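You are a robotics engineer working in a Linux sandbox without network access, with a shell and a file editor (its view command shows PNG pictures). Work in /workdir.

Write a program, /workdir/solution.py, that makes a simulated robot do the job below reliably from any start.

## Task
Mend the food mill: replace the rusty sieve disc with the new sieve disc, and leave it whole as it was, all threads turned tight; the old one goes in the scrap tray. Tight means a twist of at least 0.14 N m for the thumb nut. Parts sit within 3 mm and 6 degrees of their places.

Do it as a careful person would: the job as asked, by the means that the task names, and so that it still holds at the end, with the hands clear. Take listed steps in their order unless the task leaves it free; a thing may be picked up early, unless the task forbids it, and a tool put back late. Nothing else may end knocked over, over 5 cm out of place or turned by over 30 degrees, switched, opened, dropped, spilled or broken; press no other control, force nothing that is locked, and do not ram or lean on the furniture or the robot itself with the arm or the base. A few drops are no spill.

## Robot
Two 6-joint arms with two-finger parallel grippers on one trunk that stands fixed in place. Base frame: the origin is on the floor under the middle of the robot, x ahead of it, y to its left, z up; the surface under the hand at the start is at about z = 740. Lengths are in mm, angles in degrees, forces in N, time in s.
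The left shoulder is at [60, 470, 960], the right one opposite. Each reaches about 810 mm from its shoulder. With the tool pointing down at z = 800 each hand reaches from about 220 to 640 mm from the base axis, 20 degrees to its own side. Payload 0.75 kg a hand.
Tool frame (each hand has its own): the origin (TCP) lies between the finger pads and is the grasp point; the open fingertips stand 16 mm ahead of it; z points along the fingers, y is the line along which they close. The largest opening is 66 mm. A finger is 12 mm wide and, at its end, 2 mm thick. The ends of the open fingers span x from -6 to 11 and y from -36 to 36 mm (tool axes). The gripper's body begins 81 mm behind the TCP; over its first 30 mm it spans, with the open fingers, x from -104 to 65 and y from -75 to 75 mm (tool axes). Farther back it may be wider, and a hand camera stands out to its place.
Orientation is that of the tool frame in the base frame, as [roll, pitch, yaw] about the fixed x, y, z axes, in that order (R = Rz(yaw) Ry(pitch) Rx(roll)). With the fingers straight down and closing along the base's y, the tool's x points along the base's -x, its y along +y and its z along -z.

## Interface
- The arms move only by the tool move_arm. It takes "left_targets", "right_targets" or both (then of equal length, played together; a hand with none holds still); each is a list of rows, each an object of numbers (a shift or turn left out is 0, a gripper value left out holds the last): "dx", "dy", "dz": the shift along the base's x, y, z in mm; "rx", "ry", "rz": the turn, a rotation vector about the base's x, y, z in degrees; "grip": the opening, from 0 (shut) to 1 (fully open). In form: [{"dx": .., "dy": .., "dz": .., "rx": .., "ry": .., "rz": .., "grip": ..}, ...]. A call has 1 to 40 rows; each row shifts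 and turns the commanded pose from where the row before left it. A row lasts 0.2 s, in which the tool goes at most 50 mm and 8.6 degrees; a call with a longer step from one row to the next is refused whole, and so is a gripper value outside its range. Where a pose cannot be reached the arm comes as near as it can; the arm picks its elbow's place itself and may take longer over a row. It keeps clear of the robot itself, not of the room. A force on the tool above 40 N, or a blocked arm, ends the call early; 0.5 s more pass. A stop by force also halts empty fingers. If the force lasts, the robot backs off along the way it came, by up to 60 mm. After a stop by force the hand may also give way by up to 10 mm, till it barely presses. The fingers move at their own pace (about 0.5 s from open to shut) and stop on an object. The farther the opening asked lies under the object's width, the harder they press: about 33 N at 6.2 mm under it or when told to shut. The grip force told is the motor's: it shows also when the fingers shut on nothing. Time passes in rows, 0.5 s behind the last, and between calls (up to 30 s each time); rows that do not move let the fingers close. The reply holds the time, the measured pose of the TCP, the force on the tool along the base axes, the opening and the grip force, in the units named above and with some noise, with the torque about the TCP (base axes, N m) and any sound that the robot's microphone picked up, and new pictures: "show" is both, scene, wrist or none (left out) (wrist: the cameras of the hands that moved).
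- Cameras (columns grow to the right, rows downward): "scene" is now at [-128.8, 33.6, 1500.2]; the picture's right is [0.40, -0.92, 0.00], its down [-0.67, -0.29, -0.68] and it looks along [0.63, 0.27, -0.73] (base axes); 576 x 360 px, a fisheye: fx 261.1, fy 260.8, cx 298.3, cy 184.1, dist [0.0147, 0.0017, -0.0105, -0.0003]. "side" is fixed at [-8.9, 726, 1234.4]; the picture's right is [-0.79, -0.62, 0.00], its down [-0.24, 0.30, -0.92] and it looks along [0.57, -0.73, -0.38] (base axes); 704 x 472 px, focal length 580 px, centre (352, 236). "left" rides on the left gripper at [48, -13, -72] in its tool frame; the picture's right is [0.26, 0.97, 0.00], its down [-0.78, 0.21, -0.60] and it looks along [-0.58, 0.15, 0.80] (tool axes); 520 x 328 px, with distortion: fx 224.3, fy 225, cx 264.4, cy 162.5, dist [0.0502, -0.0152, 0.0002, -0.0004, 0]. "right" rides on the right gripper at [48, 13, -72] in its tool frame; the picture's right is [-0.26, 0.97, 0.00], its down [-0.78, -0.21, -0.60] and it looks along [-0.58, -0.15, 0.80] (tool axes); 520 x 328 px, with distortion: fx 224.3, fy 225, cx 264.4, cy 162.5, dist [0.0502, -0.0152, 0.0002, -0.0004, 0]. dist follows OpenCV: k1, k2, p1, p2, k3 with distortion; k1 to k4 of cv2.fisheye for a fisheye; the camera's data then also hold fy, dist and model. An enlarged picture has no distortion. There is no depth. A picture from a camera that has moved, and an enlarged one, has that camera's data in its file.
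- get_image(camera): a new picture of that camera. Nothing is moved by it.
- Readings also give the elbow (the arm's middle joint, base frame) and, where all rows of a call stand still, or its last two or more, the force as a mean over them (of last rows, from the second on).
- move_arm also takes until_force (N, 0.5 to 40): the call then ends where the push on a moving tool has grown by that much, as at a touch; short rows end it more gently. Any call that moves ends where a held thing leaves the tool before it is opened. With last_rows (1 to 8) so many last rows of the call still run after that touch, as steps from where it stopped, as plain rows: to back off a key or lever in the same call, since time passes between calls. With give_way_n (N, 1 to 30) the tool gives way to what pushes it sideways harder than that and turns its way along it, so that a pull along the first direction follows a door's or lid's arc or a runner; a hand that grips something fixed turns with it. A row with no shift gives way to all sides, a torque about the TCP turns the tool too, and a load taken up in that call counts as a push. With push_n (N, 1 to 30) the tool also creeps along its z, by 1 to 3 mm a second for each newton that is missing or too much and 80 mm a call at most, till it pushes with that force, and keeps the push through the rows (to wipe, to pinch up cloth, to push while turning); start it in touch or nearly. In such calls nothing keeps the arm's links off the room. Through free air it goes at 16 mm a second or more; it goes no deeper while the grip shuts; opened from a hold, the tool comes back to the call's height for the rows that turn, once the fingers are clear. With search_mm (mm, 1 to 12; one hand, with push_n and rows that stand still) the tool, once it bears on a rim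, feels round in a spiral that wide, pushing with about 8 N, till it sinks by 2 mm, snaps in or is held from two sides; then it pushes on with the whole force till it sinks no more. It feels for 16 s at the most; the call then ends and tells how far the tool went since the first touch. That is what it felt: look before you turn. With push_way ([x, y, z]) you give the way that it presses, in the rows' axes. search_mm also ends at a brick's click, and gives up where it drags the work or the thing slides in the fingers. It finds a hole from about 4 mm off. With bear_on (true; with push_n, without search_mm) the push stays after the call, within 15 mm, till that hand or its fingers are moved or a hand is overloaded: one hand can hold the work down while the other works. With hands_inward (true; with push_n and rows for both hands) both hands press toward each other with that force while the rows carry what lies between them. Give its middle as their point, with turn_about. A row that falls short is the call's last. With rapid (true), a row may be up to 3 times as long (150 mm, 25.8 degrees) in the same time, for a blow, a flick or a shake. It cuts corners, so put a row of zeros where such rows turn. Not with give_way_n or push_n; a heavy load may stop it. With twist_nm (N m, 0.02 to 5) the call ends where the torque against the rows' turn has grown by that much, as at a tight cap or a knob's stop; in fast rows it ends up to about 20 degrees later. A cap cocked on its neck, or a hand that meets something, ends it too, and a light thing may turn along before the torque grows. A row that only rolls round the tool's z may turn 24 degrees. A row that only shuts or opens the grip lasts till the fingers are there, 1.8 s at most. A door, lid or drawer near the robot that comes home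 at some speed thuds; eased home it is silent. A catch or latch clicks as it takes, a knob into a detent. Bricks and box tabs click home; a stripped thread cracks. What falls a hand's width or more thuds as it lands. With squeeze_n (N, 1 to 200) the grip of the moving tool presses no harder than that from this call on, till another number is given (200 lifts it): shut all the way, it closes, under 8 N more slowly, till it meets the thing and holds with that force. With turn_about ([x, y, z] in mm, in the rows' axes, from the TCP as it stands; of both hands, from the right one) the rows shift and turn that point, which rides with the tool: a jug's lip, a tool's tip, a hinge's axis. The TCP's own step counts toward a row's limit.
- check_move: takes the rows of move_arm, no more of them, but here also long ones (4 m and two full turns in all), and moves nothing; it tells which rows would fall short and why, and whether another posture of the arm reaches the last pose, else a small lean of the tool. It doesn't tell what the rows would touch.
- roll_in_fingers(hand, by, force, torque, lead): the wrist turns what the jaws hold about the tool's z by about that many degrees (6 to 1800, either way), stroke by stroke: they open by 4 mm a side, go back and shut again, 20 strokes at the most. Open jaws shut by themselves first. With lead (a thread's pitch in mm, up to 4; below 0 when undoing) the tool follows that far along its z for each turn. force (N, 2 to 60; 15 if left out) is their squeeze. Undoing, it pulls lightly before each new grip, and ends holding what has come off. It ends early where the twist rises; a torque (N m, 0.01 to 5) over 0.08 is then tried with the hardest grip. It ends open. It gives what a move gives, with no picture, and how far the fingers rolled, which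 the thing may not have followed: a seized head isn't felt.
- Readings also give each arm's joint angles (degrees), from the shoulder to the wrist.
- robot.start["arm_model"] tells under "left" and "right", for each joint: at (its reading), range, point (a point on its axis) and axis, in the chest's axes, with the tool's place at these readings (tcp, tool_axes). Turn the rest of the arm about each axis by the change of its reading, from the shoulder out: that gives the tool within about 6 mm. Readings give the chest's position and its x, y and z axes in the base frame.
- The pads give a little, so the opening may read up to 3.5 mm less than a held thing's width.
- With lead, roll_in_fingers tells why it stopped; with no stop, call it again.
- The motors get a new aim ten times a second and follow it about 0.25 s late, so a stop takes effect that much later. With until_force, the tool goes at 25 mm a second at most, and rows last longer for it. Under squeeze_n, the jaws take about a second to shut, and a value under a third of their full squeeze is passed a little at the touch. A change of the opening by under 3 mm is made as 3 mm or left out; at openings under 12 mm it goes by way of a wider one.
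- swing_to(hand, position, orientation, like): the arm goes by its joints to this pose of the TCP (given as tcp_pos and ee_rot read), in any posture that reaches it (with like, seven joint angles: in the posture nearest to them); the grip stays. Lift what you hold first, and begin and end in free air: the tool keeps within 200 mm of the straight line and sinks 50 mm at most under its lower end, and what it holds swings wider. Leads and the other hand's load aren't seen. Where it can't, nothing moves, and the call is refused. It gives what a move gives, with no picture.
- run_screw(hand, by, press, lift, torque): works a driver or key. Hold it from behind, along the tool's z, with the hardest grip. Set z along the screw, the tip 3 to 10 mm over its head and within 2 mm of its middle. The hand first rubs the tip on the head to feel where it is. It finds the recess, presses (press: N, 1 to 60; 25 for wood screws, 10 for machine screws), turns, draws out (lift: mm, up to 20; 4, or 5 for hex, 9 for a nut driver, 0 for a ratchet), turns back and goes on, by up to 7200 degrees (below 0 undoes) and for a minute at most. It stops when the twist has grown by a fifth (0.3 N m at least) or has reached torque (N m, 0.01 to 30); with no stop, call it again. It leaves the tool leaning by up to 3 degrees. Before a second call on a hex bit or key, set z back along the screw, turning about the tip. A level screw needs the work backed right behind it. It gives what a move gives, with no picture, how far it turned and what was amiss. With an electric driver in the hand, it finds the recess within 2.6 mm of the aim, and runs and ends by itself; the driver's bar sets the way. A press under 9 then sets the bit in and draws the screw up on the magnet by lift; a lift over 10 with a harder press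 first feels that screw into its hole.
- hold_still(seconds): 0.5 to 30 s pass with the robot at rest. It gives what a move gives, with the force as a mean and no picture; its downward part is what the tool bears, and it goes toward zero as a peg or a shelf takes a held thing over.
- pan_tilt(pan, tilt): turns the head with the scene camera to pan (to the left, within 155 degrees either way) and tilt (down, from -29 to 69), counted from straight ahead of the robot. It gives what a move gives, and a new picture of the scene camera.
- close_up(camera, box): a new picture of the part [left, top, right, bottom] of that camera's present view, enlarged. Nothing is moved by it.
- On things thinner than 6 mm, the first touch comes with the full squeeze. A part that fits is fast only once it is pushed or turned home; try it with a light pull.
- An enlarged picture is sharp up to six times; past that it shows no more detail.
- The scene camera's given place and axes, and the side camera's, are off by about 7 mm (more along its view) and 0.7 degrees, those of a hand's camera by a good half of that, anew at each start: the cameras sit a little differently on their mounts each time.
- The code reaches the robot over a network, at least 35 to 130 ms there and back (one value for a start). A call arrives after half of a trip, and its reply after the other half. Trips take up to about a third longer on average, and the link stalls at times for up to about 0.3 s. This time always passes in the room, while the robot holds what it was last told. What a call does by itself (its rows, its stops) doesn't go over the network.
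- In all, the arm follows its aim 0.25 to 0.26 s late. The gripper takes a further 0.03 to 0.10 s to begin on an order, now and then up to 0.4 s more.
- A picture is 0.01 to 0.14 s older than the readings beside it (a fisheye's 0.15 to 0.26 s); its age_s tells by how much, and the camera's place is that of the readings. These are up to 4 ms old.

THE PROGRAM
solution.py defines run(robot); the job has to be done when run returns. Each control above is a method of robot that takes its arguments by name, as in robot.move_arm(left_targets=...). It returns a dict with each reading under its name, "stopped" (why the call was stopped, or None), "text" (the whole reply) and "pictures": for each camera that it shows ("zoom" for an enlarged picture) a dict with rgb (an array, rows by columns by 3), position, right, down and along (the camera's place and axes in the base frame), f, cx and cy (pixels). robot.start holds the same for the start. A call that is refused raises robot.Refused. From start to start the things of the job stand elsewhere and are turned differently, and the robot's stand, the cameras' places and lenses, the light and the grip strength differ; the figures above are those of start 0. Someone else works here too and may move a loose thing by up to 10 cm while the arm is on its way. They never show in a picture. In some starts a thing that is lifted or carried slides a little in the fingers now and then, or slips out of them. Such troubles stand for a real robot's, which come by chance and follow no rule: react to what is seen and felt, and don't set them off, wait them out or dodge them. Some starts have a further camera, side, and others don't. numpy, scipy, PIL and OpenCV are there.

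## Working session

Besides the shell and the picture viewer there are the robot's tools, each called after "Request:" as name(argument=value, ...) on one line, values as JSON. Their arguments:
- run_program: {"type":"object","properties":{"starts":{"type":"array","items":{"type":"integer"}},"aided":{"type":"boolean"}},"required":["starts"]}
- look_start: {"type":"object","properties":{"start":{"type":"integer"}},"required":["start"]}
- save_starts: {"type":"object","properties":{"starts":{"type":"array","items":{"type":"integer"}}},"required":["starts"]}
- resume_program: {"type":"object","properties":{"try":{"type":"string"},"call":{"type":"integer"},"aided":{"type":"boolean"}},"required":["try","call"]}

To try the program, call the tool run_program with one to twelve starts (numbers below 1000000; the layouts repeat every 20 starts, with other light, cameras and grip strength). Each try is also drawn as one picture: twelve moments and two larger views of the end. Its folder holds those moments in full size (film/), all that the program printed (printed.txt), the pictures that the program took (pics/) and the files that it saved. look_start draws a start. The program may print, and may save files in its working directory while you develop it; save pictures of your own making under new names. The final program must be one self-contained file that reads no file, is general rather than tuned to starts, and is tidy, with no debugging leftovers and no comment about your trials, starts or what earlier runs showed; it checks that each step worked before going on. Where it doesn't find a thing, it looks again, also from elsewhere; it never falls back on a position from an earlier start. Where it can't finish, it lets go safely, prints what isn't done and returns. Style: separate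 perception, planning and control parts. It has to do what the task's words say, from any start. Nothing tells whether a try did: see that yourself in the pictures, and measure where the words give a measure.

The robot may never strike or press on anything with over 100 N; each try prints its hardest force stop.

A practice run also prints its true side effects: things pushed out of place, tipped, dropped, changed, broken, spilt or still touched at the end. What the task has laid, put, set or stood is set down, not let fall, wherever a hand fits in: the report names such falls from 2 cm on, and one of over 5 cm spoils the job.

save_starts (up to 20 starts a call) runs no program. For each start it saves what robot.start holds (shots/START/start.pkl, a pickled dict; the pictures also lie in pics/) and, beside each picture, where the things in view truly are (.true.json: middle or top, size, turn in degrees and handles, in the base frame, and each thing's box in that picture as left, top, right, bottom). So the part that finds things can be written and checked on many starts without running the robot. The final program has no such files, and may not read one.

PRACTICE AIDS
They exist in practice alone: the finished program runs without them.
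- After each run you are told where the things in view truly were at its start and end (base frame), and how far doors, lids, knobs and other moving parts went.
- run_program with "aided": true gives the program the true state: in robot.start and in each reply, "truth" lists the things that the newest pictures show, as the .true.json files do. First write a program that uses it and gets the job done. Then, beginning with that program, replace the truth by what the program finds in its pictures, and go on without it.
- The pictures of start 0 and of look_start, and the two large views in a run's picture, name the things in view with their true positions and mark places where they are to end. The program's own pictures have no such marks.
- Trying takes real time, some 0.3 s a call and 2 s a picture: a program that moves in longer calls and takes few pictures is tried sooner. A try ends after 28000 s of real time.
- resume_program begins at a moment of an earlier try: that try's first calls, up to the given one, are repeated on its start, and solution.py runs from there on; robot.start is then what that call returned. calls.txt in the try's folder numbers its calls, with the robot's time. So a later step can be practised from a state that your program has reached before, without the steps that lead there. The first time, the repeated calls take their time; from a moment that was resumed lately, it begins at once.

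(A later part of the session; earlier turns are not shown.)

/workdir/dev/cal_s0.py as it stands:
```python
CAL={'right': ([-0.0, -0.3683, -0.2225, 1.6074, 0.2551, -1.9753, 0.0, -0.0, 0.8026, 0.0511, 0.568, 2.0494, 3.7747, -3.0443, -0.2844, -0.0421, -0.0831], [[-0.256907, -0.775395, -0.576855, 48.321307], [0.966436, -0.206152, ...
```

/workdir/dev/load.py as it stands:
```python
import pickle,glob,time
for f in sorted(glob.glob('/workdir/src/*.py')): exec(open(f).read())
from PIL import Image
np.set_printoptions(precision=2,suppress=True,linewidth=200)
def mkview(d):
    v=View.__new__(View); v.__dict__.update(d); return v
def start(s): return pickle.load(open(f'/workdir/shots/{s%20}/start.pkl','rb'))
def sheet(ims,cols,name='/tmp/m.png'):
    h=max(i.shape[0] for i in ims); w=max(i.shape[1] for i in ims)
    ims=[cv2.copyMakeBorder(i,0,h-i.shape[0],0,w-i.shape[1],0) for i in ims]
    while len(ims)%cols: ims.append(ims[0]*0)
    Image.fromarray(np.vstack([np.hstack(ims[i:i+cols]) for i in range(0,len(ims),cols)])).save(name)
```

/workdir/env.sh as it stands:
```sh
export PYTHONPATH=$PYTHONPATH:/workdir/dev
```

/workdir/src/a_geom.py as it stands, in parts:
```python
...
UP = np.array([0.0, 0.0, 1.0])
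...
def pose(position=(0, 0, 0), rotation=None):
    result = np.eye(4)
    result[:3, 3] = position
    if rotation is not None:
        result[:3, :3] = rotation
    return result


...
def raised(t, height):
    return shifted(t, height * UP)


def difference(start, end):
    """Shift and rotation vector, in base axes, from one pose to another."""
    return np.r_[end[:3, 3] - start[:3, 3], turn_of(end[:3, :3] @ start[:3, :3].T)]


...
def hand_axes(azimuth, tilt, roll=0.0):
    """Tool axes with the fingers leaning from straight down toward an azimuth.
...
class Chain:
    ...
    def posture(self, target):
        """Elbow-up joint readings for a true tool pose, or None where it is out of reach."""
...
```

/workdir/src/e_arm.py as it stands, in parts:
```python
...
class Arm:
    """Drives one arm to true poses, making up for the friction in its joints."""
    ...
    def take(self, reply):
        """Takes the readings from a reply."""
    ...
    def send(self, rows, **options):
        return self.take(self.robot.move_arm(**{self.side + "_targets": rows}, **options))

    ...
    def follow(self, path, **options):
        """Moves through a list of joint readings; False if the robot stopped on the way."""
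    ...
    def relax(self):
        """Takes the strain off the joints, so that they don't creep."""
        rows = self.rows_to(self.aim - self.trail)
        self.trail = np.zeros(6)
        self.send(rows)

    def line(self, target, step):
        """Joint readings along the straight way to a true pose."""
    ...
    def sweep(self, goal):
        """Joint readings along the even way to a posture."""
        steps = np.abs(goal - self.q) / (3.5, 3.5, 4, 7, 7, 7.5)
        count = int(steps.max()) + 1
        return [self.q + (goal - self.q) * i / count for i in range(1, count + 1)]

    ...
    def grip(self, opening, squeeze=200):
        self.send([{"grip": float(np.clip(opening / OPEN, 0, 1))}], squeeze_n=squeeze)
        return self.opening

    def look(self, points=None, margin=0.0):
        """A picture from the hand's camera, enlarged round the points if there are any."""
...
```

View /tmp/m.png

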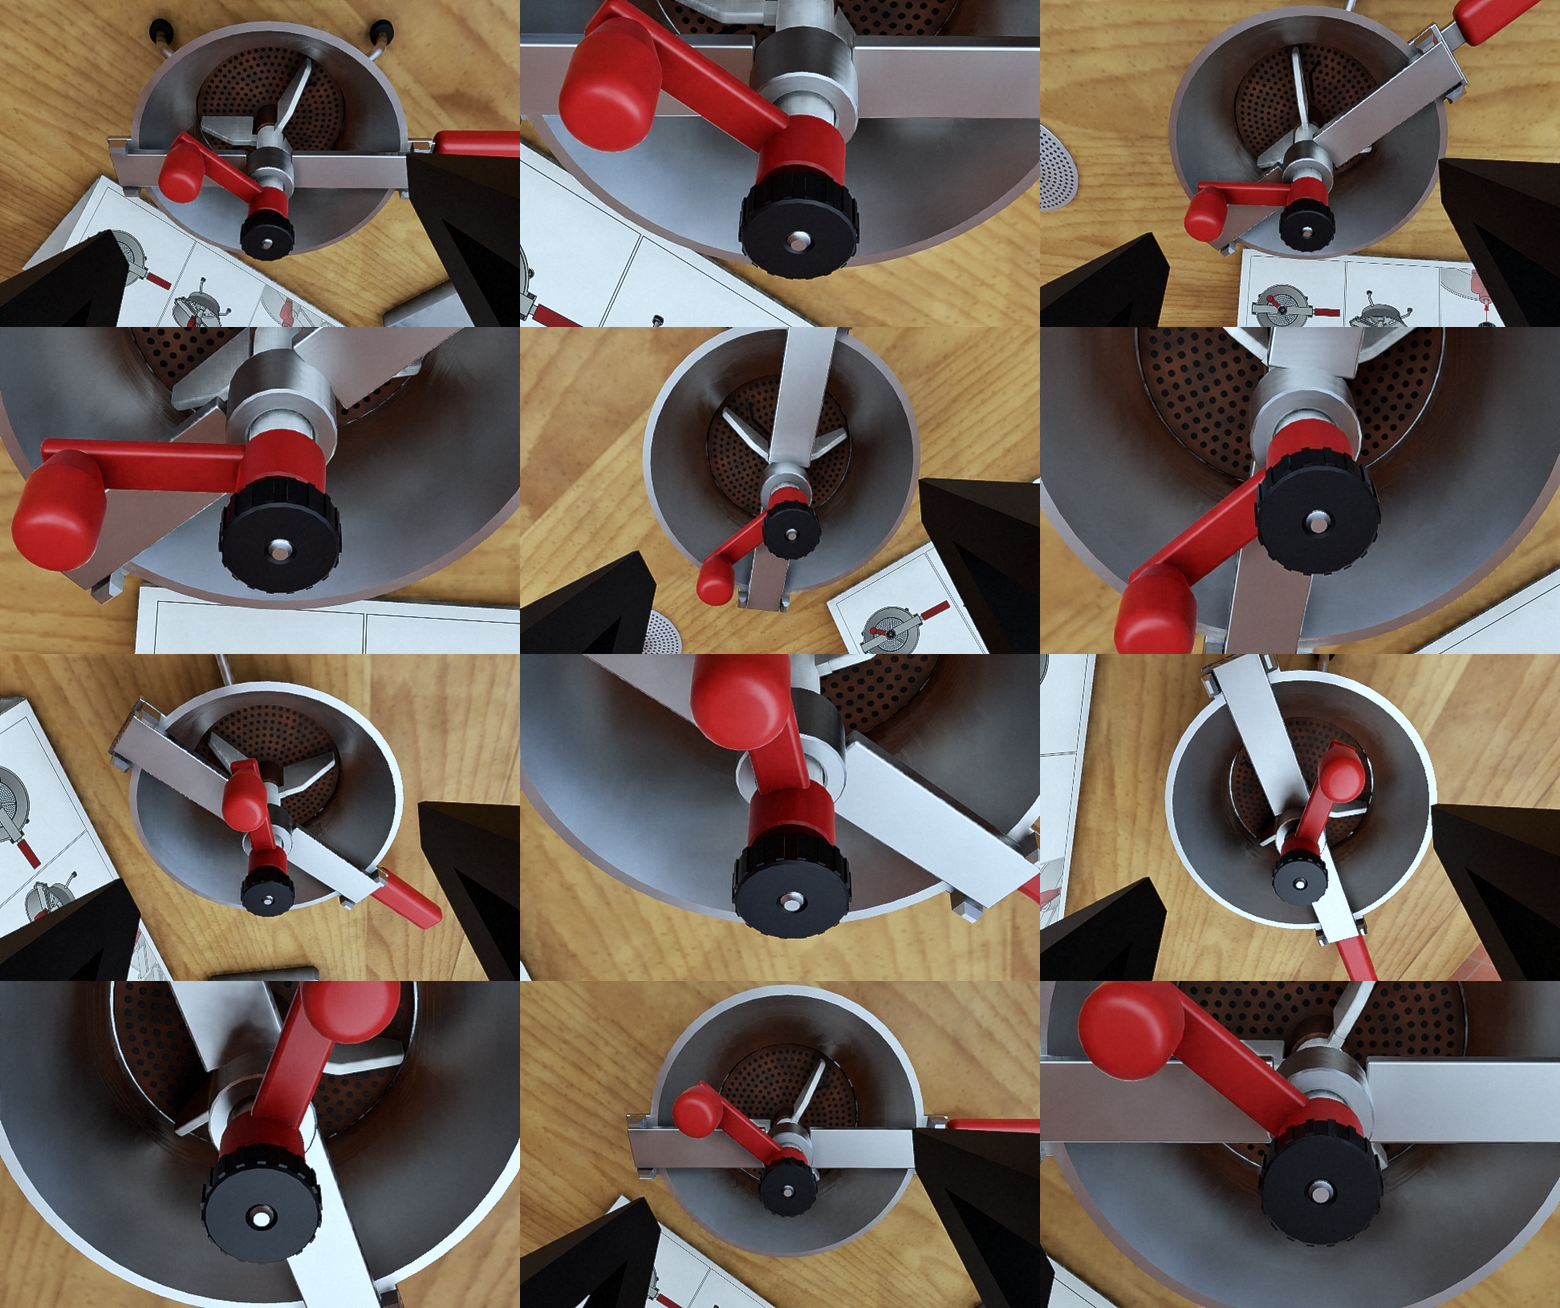

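View /workdir/start0/pics/000_scene.png

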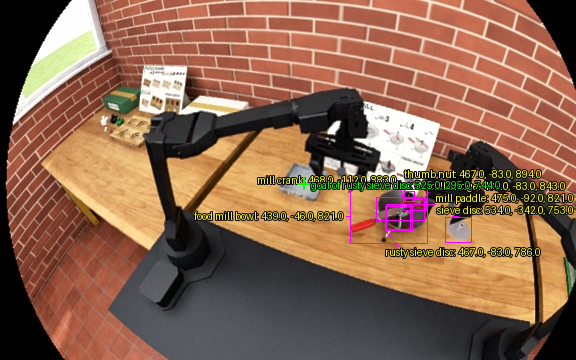

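```bash
cd /workdir && cat shots/0/pics/*scene.true.json | head -c 3000; echo; cat > dev/hdr.py <<'EOF'

import pickle
from PIL import Image
np.set_printoptions(precision=2,suppress=True,linewidth=200)
LOG=open('log.txt','w')
def P(*a): print(*a,file=LOG,flush=True)
SAVED=[]
def keep(v,tag):
    d=dict(v.__dict__); d['tag']=tag; SAVED.append(d); pickle.dump(SAVED,open('views.pkl','wb')); return v
def setcal(arms):
    for s,a in arms.items():
        e,m,b=CAL[s]; a.chain.errors=np.array(e); a.chain.read_mount=pose(np.array(m)[:3,3],Rotation.from_matrix(np.array(m)[:3,:3]).as_matrix()); a.chain.camera_bias=np.array(b)
def T_(reply):
    for t in reply.get('truth') or []: P('    T',t)
EOF
cat > dev/exp3.py <<'EOF'
def run(robot):
    arms={s:Arm(robot,s) for s in('right','left')}; setcal(arms)
    L,R=arms['left'],arms['right']
    L.follow(L.sweep(L.chain.posture(pose((300,450,1050),hand_axes(0,0)))))
    R.take(L.reply)
    c=np.array([464.2,-78.7,0])
    T=pose(c+904*UP,hand_axes(40,0))
    R.follow(R.sweep(R.chain.posture(raised(T,45))))
    R.grip(46)
    for h in (40,20,0):
        R.follow(R.line(raised(T,h),8)); P(h,difference(R.tool,raised(T,h)))
        for i in range(6):
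            e=difference(R.tool,raised(T,h))
            if np.linalg.norm(e[:3])<.3 and np.linalg.norm(e[3:])<.25: break
            R.follow(R.line(raised(T,h),8)); P('  ',difference(R.tool,raised(T,h)))
        R.relax(); P('  relaxed',difference(R.tool,raised(T,h)),R.force)
        keep(R.look([c+895*UP],45),'over nut %d'%h)
    P(R.grip(0,15),R.reply['text'])
    P(difference(R.tool,T))
    keep(R.look([c+895*UP],45),'grip nut')
    for k in range(3):
        r=R.take(robot.roll_in_fingers(hand='right',by=-720,lead=-1.25,force=15)); P(r['text']); P(difference(R.tool,T)); P([k for k in r])
        keep(R.look([c+895*UP],45),'rolled'); T_(robot.get_image(camera='scene'))
EOF
cat src/a_geom.py src/b_view.py src/e_arm.py dev/hdr.py dev/cal_s0.py dev/exp3.py > solution.py
```

```text
{"time_s": 0.0, "things": [{"name": "food mill bowl", "centre": [439.0, -46.0, 821.0], "size": [297.0, 184.0, 163.0], "yaw": -48.0, "tilt": 0, "foot_top_z": [740.0, 903.0], "box": [350, 189, 427, 243]}, {"name": "sieve disc", "centre": [534.0, -342.0, 753.0], "size": [107.0, 107.0, 26.0], "yaw": 177.0, "tilt": 0, "foot_top_z": [740.0, 766.0], "box": [445, 217, 471, 242]}, {"name": "mill paddle", "centre": [475.0, -92.0, 821.0], "size": [77.0, 89.0, 88.0], "yaw": -48.0, "tilt": 0, "foot_top_z": [777.0, 865.0], "box": [386, 204, 410, 229]}, {"name": "mill bridge", "centre": [467.0, -83.0, 843.0], "size": [202.0, 32.0, 22.0], "yaw": -48.0, "tilt": 0, "foot_top_z": [832.0, 854.0], "box": [376, 197, 424, 220]}, {"name": "mill crank", "centre": [468.0, -112.0, 883.0], "size": [80.0, 24.0, 38.0], "yaw": -88.0, "tilt": 3, "foot_top_z": [862.0, 904.0], "box": [403, 198, 426, 210]}, {"name": "thumb nut", "centre": [467.0, -83.0, 894.0], "size": [30.0, 30.0, 16.0], "yaw": -48.0, "tilt": 0, "foot_top_z":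 [886.0, 902.0], "box": [404, 191, 414, 201]}, {"name": "rusty sieve disc", "centre": [467.0, -83.0, 786.0], "size": [107.0, 107.0, 26.0], "yaw": -48.0, "tilt": 0, "foot_top_z": [773.0, 799.0], "box": [385, 206, 412, 230]}, {"name": "scrap tray", "top": [525.0, 295.0, 744.0], "size": [142.0, 142.0], "yaw": -90.0}]}
```

Request:
run_program(starts=[0], aided=true)

```text
start 0: the program ran to its end; ended at 229 s after 41 calls; force stops 0; side effects: none; picture: runs/008_start0/film.png
truly, at the start (base frame, mm): food mill bowl middle [439.0, -46.0, 821.0], turned -48.0 degrees; sieve disc middle [534.0, -342.0, 753.0], turned 177.0 degrees; mill paddle middle [475.0, -92.0, 821.0], turned -48.0 degrees; mill bridge middle [467.0, -83.0, 843.0], turned -48.0 degrees; mill crank middle [468.0, -112.0, 883.0], turned -88.0 degrees; thumb nut middle [467.0, -83.0, 894.0], turned -48.0 degrees; rusty sieve disc middle [467.0, -83.0, 786.0], turned -48.0 degrees; scrap tray top [525.0, 295.0, 744.0], turned -90.0 degrees
truly, at the end (base frame, mm): food mill bowl middle [439.0, -48.0, 821.0], turned -48.0 degrees; sieve disc middle [534.0, -342.0, 753.0], turned 177.0 degrees; mill paddle middle [475.0, -95.0, 821.0], turned -48.0 degrees; mill bridge middle [467.0, -86.0, 843.0], turned -48.0 degrees; mill crank middle [482.0, -110.0, 883.0], turned -59.0 degrees; thumb nut middle [467.0, -86.0, 897.0], turned -28.0 degrees; rusty sieve disc middle [467.0, -86.0, 786.0], turned -48.0 degrees; scrap tray top [525.0, 295.0, 744.0], turned -90.0 degrees; leaflet middle [734.0, 58.0, 873.0], turned -93.0 degrees; scrap tray middle [525.0, 295.0, 752.0], turned -90.0 degrees
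```

```bash
cd /workdir && . env.sh && cat runs/008_start0/log.txt | grep -v "^    T" | cut -c1-900 | grep -v "^left_\|^chest\|^head\|elbow"; cat > dev/showv.py <<'EOF'
import sys
from load import *
vs=[mkview(d) for d in pickle.load(open(f'/workdir/runs/{sys.argv[1]}/views.pkl','rb'))]
sel=eval('vs['+sys.argv[2]+']') if len(sys.argv)>2 else vs
ims=[]
for v in sel:
    im=v.rgb.copy(); cv2.putText(im,'%d %s'%(vs.index(v),v.tag),(4,16),0,0.55,(255,255,0),2); ims.append(im)
sheet(ims,3); print(len(vs))
EOF
python dev/showv.py 008_start0
```

```text
40 [-0.73 -1.05  0.89 -0.05 -0.16 -0.29]
   [ 0.71  0.42  5.92  0.63 -0.4  -0.31]
   [-0.36 -1.11 -1.1  -0.34  0.28  0.01]
   [ 0.59 -0.26 -1.49 -0.17 -0.    0.25]
   [-0.39  1.04  0.46  0.26  0.22  0.28]
   [-0.07  0.2  -2.29 -0.2   0.03 -0.2 ]
   [-0.18  0.22  1.8  -0.13 -0.05 -0.18]
  relaxed [-0.32  0.27 -2.68 -0.11  0.17 -0.21] [3.4 3.5 1.9]
20 [ 0.26  0.65  1.79  0.23 -0.25 -0.21]
   [ 0.07 -0.1   2.43  0.12 -0.06  0.25]
   [ 0.42 -0.33  1.99 -0.06 -0.11  0.33]
   [ 0.23  0.26 -0.08  0.01 -0.07 -0.22]
   [-0.27  0.62  0.13 -0.01 -0.02  0.11]
   [-0.13  0.47  0.02 -0.01 -0.03  0.1 ]
   [ 0.08 -1.08 -1.19 -0.19  0.15 -0.22]
  relaxed [-0.15 -0.6  -1.26 -0.02  0.26 -0.22] [ 1.   0.4 -0.6]
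0 [ 0.4  -0.25 -2.49  0.05  0.18 -0.18]
   [ 0.63 -0.39  1.97 -0.29 -0.07  0.05]
   [-0.82 -0.21 -3.98 -0.2   0.19  0.05]
   [-0.56  0.14 -0.87  0.04  0.07  0.04]
   [-0.45 -0.21 -1.88  0.01  0.08  0.02]
   [-0.44 -0.3  -2.16 -0.01  0.1   0.01]
   [ 0.08  0.28  1.3   0.09 -0.01  0.02]
  relaxed [ 0.56 -0.47  3.07 -0.19 -0.14  0.04] [3.5 2.8 1.2]
29.0 clock: 39.1
right_tcp_pos: [467.8, -83.2, 898.7]
right_ee_rot: [-178.1, 0.2, -141.9]
right_force: [-3.2, -2.9, 0.3]
right_mean force: [-1.47, -1.31, -0.08]
right_wrist_torque: [0.11, -0.09, 0.04]
right_width: 29.0
right_grip_force: 12.5
right_joint angles: [44.2, 47.9, 0.0, 45.6, -1.9, 86.5, 6.2]
right joints allow a turn about the tool's z of: [170.0, -180.0]
[ 0.17  0.21  3.49 -0.06 -0.11  0.06]
clock: 103.5
right_tcp_pos: [467.0, -84.0, 893.2]
right_ee_rot: [178.1, -0.5, 17.4]
right_force: [2.7, 3.0, 0.4]
right_mean force: [2.39, 2.15, 0.72]
right_wrist_torque: [-0.09, 0.06, 0.03]
right_width: 65.6
right_grip_force: 0.0
right_joint angles: [44.2, 48.2, 0.0, 46.1, -1.9, 86.1, -153.2]
fingers rolled: -580.0
strokes: 5
[   0.95    0.97    8.98   -0.59   -0.48 -159.29]
clock: 159.7
right_tcp_pos: [470.7, -83.6, 887.5]
right_ee_rot: [-178.3, 0.9, -161.9]
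right_force: [-5.6, -4.9, -1.9]
right_wrist_torque: [0.09, -0.12, -0.01]
right_width: 65.6
right_grip_force: 0.0
right_joint angles: [43.9, 48.7, 0.0, 46.3, -1.9, 85.0, 26.0]
stopped: the force on the tool changed by as much as was asked; the commanded pose is now the measured one
fingers rolled: -180.0
strokes: 2
[-2.72  0.57 14.71 -0.09 -0.08 20.1 ]
clock: 229.3
right_tcp_pos: [468.5, -84.9, 889.6]
right_ee_rot: [177.3, 0.6, 39.8]
right_force: [-0.5, -0.5, -0.2]
right_mean force: [-0.67, -1.21, -0.03]
right_wrist_torque: [0.0, 0.01, 0.02]
right_width: 66.0
right_grip_force: 0.1
right_joint angles: [44.2, 48.8, 0.0, 45.7, -2.7, 86.3, -175.4]
fingers rolled: -361.0
strokes: 4
[ -0.5    1.93  12.67   0.31   1.63 178.32]
7
```

View /tmp/m.png

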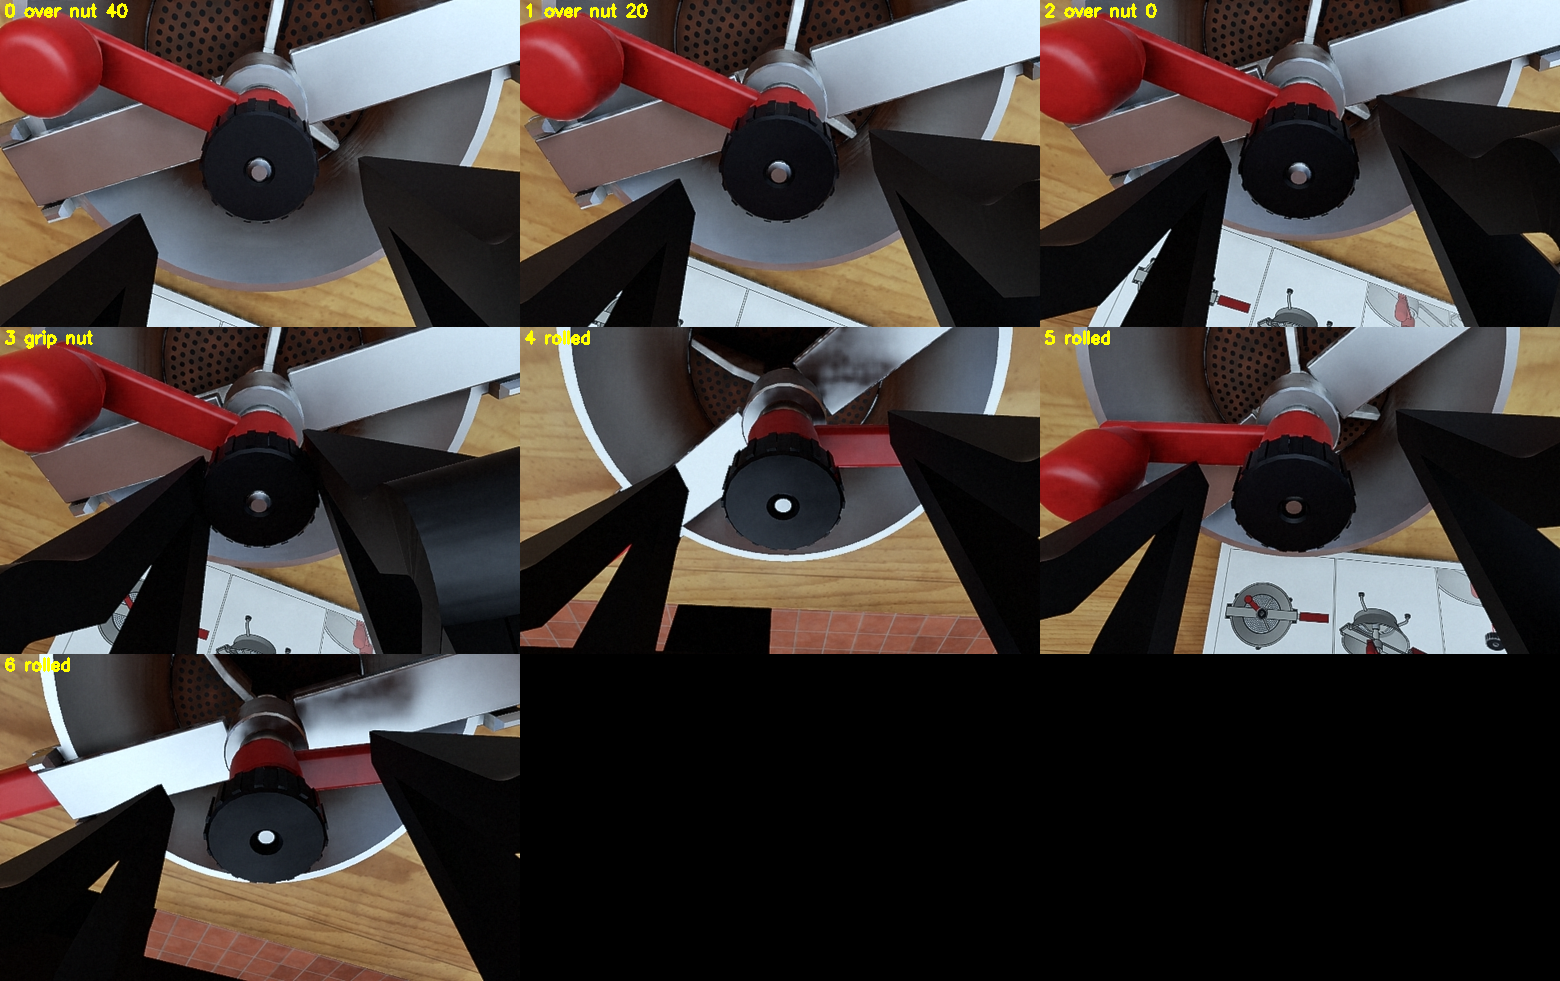

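```bash
cd /workdir && . env.sh && python -c "
from load import *
for run in ('007_start0','007_start1'):
  o=pickle.load(open(f'runs/{run}/o.pkl','rb'))
  rec,rec2=o[1]
  print(run)
  for a,q1,q2 in rec[::1][:62]: print(a[[0,1,2,4]],q1[[0,1,2,4]],q2[[0,1,2,4]])
  for t,a,q in rec2: print(t,a[[0,1,2,4]],q[[0,1,2,4]])
  break
"
```

```text
007_start0
[0. 0. 0. 0.] [-0.25  0.58 -0.31  0.55] [-0.25  0.67 -0.4   0.64]
[0.06 0.18 0.12 0.12] [-0.25  0.61 -0.27  0.58] [-0.24  0.69 -0.4   0.73]
[0.12 0.36 0.24 0.24] [-0.21  0.66 -0.36  0.91] [-0.2   0.66 -0.34  0.89]
[0.18 0.54 0.36 0.36] [-0.17  0.7  -0.26  0.96] [-0.14  0.66 -0.11  0.85]
[0.24 0.72 0.48 0.48] [-0.11  0.71  0.03  1.04] [-0.09  0.76 -0.04  1.15]
[0.3 0.9 0.6 0.6] [0.02 0.74 0.44 1.  ] [0.1  0.86 0.32 1.12]
[0.36 1.08 0.72 0.72] [0.13 0.84 0.35 1.4 ] [0.11 0.83 0.44 1.3 ]
[0.42 1.26 0.84 0.84] [0.14 0.87 0.51 1.29] [0.19 0.94 0.45 1.38]
[0.48 1.44 0.96 0.96] [0.34 1.14 0.49 1.52] [0.32 1.16 0.54 1.54]
[0.54 1.62 1.08 1.08] [0.33 1.33 0.57 1.64] [0.35 1.38 0.62 1.64]
[0.6 1.8 1.2 1.2] [0.51 1.37 0.79 1.68] [0.53 1.43 0.85 1.67]
[0.54 1.62 1.08 1.08] [0.55 1.41 0.98 1.85] [0.55 1.44 1.01 1.69]
[0.48 1.44 0.96 0.96] [0.47 1.53 0.75 1.87] [0.44 1.56 0.66 1.91]
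[0.42 1.26 0.84 0.84] [0.47 1.53 0.73 1.83] [0.46 1.56 0.63 1.89]
[0.36 1.08 0.72 0.72] [0.45 1.57 0.61 1.62] [0.44 1.53 0.65 1.51]
[0.3 0.9 0.6 0.6] [0.47 1.54 0.39 1.57] [0.44 1.59 0.26 1.65]
[0.24 0.72 0.48 0.48] [0.34 1.55 0.35 1.51] [0.33 1.56 0.26 1.49]
[0.18 0.54 0.36 0.36] [0.16 1.53 0.22 1.05] [0.16 1.46 0.33 0.91]
[0.12 0.36 0.24 0.24] [0.14 1.52 0.01 1.07] [ 0.14  1.49 -0.01  1.04]
[0.06 0.18 0.12 0.12] [ 0.04  1.48 -0.03  0.86] [0.03 1.43 0.04 0.75]
[0. 0. 0. 0.] [ 0.01  1.48 -0.32  0.99] [ 0.01  1.42 -0.26  0.89]
[-0.06 -0.18 -0.12 -0.12] [-0.15  1.41 -0.53  0.96] [-0.14  1.41 -0.58  0.91]
[-0.12 -0.36 -0.24 -0.24] [-0.18  1.38 -0.61  0.56] [-0.15  1.35 -0.6   0.59]
[-0.18 -0.54 -0.36 -0.36] [-0.25  1.32 -0.63  0.67] [-0.26  1.28 -0.71  0.7 ]
[-0.24 -0.72 -0.48 -0.48] [-0.21  1.24 -0.7   0.64] [-0.21  1.25 -0.86  0.69]
[-0.3 -0.9 -0.6 -0.6] [-0.26  1.21 -1.36  0.8 ] [-0.27  1.15 -1.33  0.74]
[-0.36 -1.08 -0.72 -0.72] [-0.37  1.18 -1.37  0.76] [-0.38  1.14 -1.49  0.82]
[-0.42 -1.26 -0.84 -0.84] [-0.44  1.05 -1.34  0.26] [-0.47  0.96 -1.3   0.22]
[-0.48 -1.44 -0.96 -0.96] [-0.5   0.89 -1.33  0.21] [-0.51  0.9  -1.47  0.24]
[-0.54 -1.62 -1.08 -1.08] [-0.56  0.81 -1.53  0.29] [-0.59  0.76 -1.68  0.3 ]
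[-0.6 -1.8 -1.2 -1.2] [-0.6   0.63 -1.62  0.06] [-0.64  0.59 -1.8   0.18]
[-0.54 -1.62 -1.08 -1.08] [-0.67  0.46 -1.62 -0.37] [-0.7   0.43 -1.63 -0.33]
[-0.48 -1.44 -0.96 -0.96] [-0.67  0.39 -1.6  -0.33] [-0.67  0.37 -1.59 -0.32]
[-0.42 -1.26 -0.84 -0.84] [-0.69  0.36 -1.45 -0.06] [-0.7   0.29 -1.39 -0.06]
[-0.36 -1.08 -0.72 -0.72] [-0.67  0.28 -1.05 -0.17] [-0.67  0.25 -0.98 -0.22]
[-0.3 -0.9 -0.6 -0.6] [-0.67  0.22 -0.91 -0.17] [-0.65  0.19 -0.87 -0.18]
[-0.24 -0.72 -0.48 -0.48] [-0.38  0.21 -0.92  0.38] [-0.41  0.21 -0.97  0.51]
[-0.18 -0.54 -0.36 -0.36] [-0.37  0.24 -1.01  0.52] [-0.36  0.21 -0.93  0.47]
[-0.12 -0.36 -0.24 -0.24] [-0.36  0.15 -0.83  0.42] [-0.35  0.19 -0.85  0.49]
[-0.06 -0.18 -0.12 -0.12] [-0.27  0.21 -0.83  0.66] [-0.27  0.22 -0.82  0.74]
[0. 0. 0. 0.] [-0.19  0.24 -0.6   0.69] [-0.18  0.28 -0.63  0.78]
[0.06 0.18 0.12 0.12] [-0.17  0.28 -0.29  0.64] [-0.15  0.32 -0.29  0.69]
[0.12 0.36 0.24 0.24] [-0.08  0.28 -0.05  0.6 ] [-0.1   0.31 -0.03  0.63]
[0.18 0.54 0.36 0.36] [ 0.05  0.41 -0.06  1.15] [ 0.05  0.42 -0.03  1.12]
[0.24 0.72 0.48 0.48] [0.04 0.57 0.01 1.22] [0.08 0.61 0.02 1.26]
[0.3 0.9 0.6 0.6] [0.08 0.59 0.36 1.04] [0.12 0.65 0.3  1.15]
[0.36 1.08 0.72 0.72] [0.15 0.75 0.36 1.26] [0.14 0.75 0.44 1.18]
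[0.42 1.26 0.84 0.84] [0.25 0.92 0.48 1.36] [0.27 0.97 0.46 1.44]
[0.48 1.44 0.96 0.96] [0.29 1.11 0.64 1.51] [0.29 1.31 0.64 1.7 ]
[0.54 1.62 1.08 1.08] [0.4  1.31 0.69 1.65] [0.44 1.37 0.69 1.7 ]
[0.6 1.8 1.2 1.2] [0.43 1.53 0.7  1.69] [0.43 1.52 0.82 1.58]
[0.54 1.62 1.08 1.08] [0.4  1.55 0.76 1.92] [0.4  1.58 0.72 1.93]
[0.48 1.44 0.96 0.96] [0.42 1.57 0.67 1.82] [0.42 1.58 0.69 1.68]
[0.42 1.26 0.84 0.84] [0.42 1.57 0.72 1.56] [0.41 1.6  0.68 1.58]
[0.36 1.08 0.72 0.72] [0.33 1.6  0.58 1.67] [0.33 1.65 0.32 1.78]
[0.3 0.9 0.6 0.6] [0.2  1.61 0.41 1.45] [0.19 1.63 0.32 1.52]
[0.24 0.72 0.48 0.48] [0.17 1.58 0.11 1.48] [0.16 1.58 0.12 1.38]
[0.18 0.54 0.36 0.36] [0.15 1.61 0.03 1.45] [ 0.16  1.59 -0.    1.4 ]
[0.12 0.36 0.24 0.24] [0.16 1.55 0.02 1.25] [0.15 1.49 0.09 1.14]
[0.06 0.18 0.12 0.12] [ 0.04  1.57 -0.03  1.07] [0.05 1.51 0.01 1.  ]
[0. 0. 0. 0.] [-0.09  1.49 -0.02  0.74] [-0.08  1.46 -0.06  0.72]
352.1 [0.6 1.8 1.2 1.2] [0.51 1.55 0.5  1.81]
353.1 [0.6 1.8 1.2 1.2] [0.53 1.56 0.65 1.76]
354.2 [0.6 1.8 1.2 1.2] [0.53 1.59 0.65 1.82]
355.2 [0.6 1.8 1.2 1.2] [0.57 1.58 0.67 1.91]
358.8 [0.6 1.8 1.2 1.2] [0.59 1.68 0.73 1.95]
362.3 [0.6 1.8 1.2 1.2] [0.6  1.74 0.77 1.95]
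363.3 [-0.6 -1.8 -1.2 -1.2] [-0.45  0.54 -1.47  0.1 ]
364.4 [-0.6 -1.8 -1.2 -1.2] [-0.47  0.54 -1.88  0.14]
365.4 [-0.6 -1.8 -1.2 -1.2] [-0.47  0.56 -2.01  0.24]
366.5 [-0.6 -1.8 -1.2 -1.2] [-0.45  0.49 -1.95  0.16]
370.0 [-0.6 -1.8 -1.2 -1.2] [-0.43  0.41 -2.07  0.16]
373.6 [-0.6 -1.8 -1.2 -1.2] [-0.43  0.29 -2.08  0.19]
374.3 [0. 0. 0. 0.] [ 0.09  0.28 -0.65  0.54]
375.4 [0. 0. 0. 0.] [ 0.11  0.26 -0.4   0.51]
376.4 [0. 0. 0. 0.] [ 0.12  0.29 -0.41  0.59]
377.5 [0. 0. 0. 0.] [ 0.15  0.31 -0.38  0.55]
381.1 [0. 0. 0. 0.] [ 0.18  0.27 -0.23  0.53]
384.6 [0. 0. 0. 0.] [ 0.18  0.29 -0.22  0.6 ]
385.4 [0.6 1.8 1.2 1.2] [0.56 1.48 0.62 1.46]
386.4 [0.6 1.8 1.2 1.2] [0.5  1.55 0.65 1.54]
387.5 [0.6 1.8 1.2 1.2] [0.52 1.59 0.63 1.61]
388.5 [0.6 1.8 1.2 1.2] [0.52 1.56 0.73 1.55]
392.1 [0.6 1.8 1.2 1.2] [0.59 1.6  0.8  1.64]
395.6 [0.6 1.8 1.2 1.2] [0.61 1.72 0.79 1.74]
396.4 [0. 0. 0. 0.] [ 0.16  1.71 -0.08  1.19]
397.4 [0. 0. 0. 0.] [ 0.14  1.7  -0.17  1.09]
398.5 [0. 0. 0. 0.] [ 0.12  1.65 -0.17  1.04]
399.6 [0. 0. 0. 0.] [ 0.1   1.67 -0.36  1.2 ]
403.1 [0. 0. 0. 0.] [ 0.11  1.59 -0.4   1.14]
406.7 [0. 0. 0. 0.] [ 0.09  1.51 -0.42  1.04]
```

```bash
cd /workdir && cat > dev/exp4.py <<'EOF'
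def run(robot):
    arms={s:Arm(robot,s) for s in('right','left')}; setcal(arms)
    L,R=arms['left'],arms['right']
    L.follow(L.sweep(L.chain.posture(pose((300,450,1050),hand_axes(0,0)))))
    R.take(L.reply)
    T=pose((464,-79,960),hand_axes(40,0))
    R.follow(R.sweep(R.chain.posture(T))); R.relax(); R.take(robot.hold_still(seconds=3))
    q0=R.q.copy(); T0=R.tool
    def show(tag): P('%-10s %.1f'%(tag,R.reply['clock']),R.q-q0,difference(T0,R.tool),R.force)
    for i in range(6): R.take(robot.hold_still(seconds=1)); show('hold')
    for i in range(8): R.send([{}]*3); show('zero')
    for i in range(8): R.send([{'dx':.01}]+[{}]*3); show('dx .01')
    for i in range(4): R.send([{'grip':1-.1*i}]+[{}]*3); show('grip')
    for i in range(16): R.send([{'dx':-.35,'dy':.35}]+[{}]*3); show('side .5')
    for i in range(16): R.send([{'dx':.35,'dy':-.35}]+[{}]*3); show('side -.5')
    for i in range(8): R.send([{'dx':-3.5,'dy':3.5},{'dx':3.5,'dy':-3.5}]+[{}]*3); show('there back')
    for i in range(8): R.send([{'rz':20*(-1)**i}]*6+[{}]*3); show('roll')
    for i in range(24): R.send([{'dz':-2}]+[{}]*3); show('down 2')
    for i in range(24): R.send([{'dz':2}]+[{}]*3); show('up 2')
    for i in range(8): R.send([{'dz':-2*(-1)**i}]*25+[{}]*3); show('50')
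EOF
cat src/a_geom.py src/b_view.py src/e_arm.py dev/hdr.py dev/cal_s0.py dev/exp4.py > solution.py
```

```text
(no output)
```

Request:
run_program(starts=[0], aided=true)

```text
start 0: the program ran to its end; ended at 239 s after 134 calls; force stops 0; side effects: none; picture: runs/009_start0/film.png
truly, at the start (base frame, mm): food mill bowl middle [439.0, -46.0, 821.0], turned -48.0 degrees; sieve disc middle [534.0, -342.0, 753.0], turned 177.0 degrees; mill paddle middle [475.0, -92.0, 821.0], turned -48.0 degrees; mill bridge middle [467.0, -83.0, 843.0], turned -48.0 degrees; mill crank middle [468.0, -112.0, 883.0], turned -88.0 degrees; thumb nut middle [467.0, -83.0, 894.0], turned -48.0 degrees; rusty sieve disc middle [467.0, -83.0, 786.0], turned -48.0 degrees; scrap tray top [525.0, 295.0, 744.0], turned -90.0 degrees
truly, at the end (base frame, mm): food mill bowl middle [439.0, -46.0, 821.0], turned -48.0 degrees; sieve disc middle [534.0, -342.0, 753.0], turned 177.0 degrees; mill paddle middle [475.0, -92.0, 821.0], turned -48.0 degrees; mill bridge middle [467.0, -83.0, 843.0], turned -48.0 degrees; mill crank middle [468.0, -112.0, 883.0], turned -88.0 degrees; thumb nut middle [467.0, -83.0, 894.0], turned -48.0 degrees; rusty sieve disc middle [467.0, -83.0, 786.0], turned -48.0 degrees; scrap tray top [525.0, 295.0, 744.0], turned -90.0 degrees; leaflet middle [734.0, 58.0, 873.0], turned -93.0 degrees; scrap tray middle [525.0, 295.0, 752.0], turned -90.0 degrees
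```

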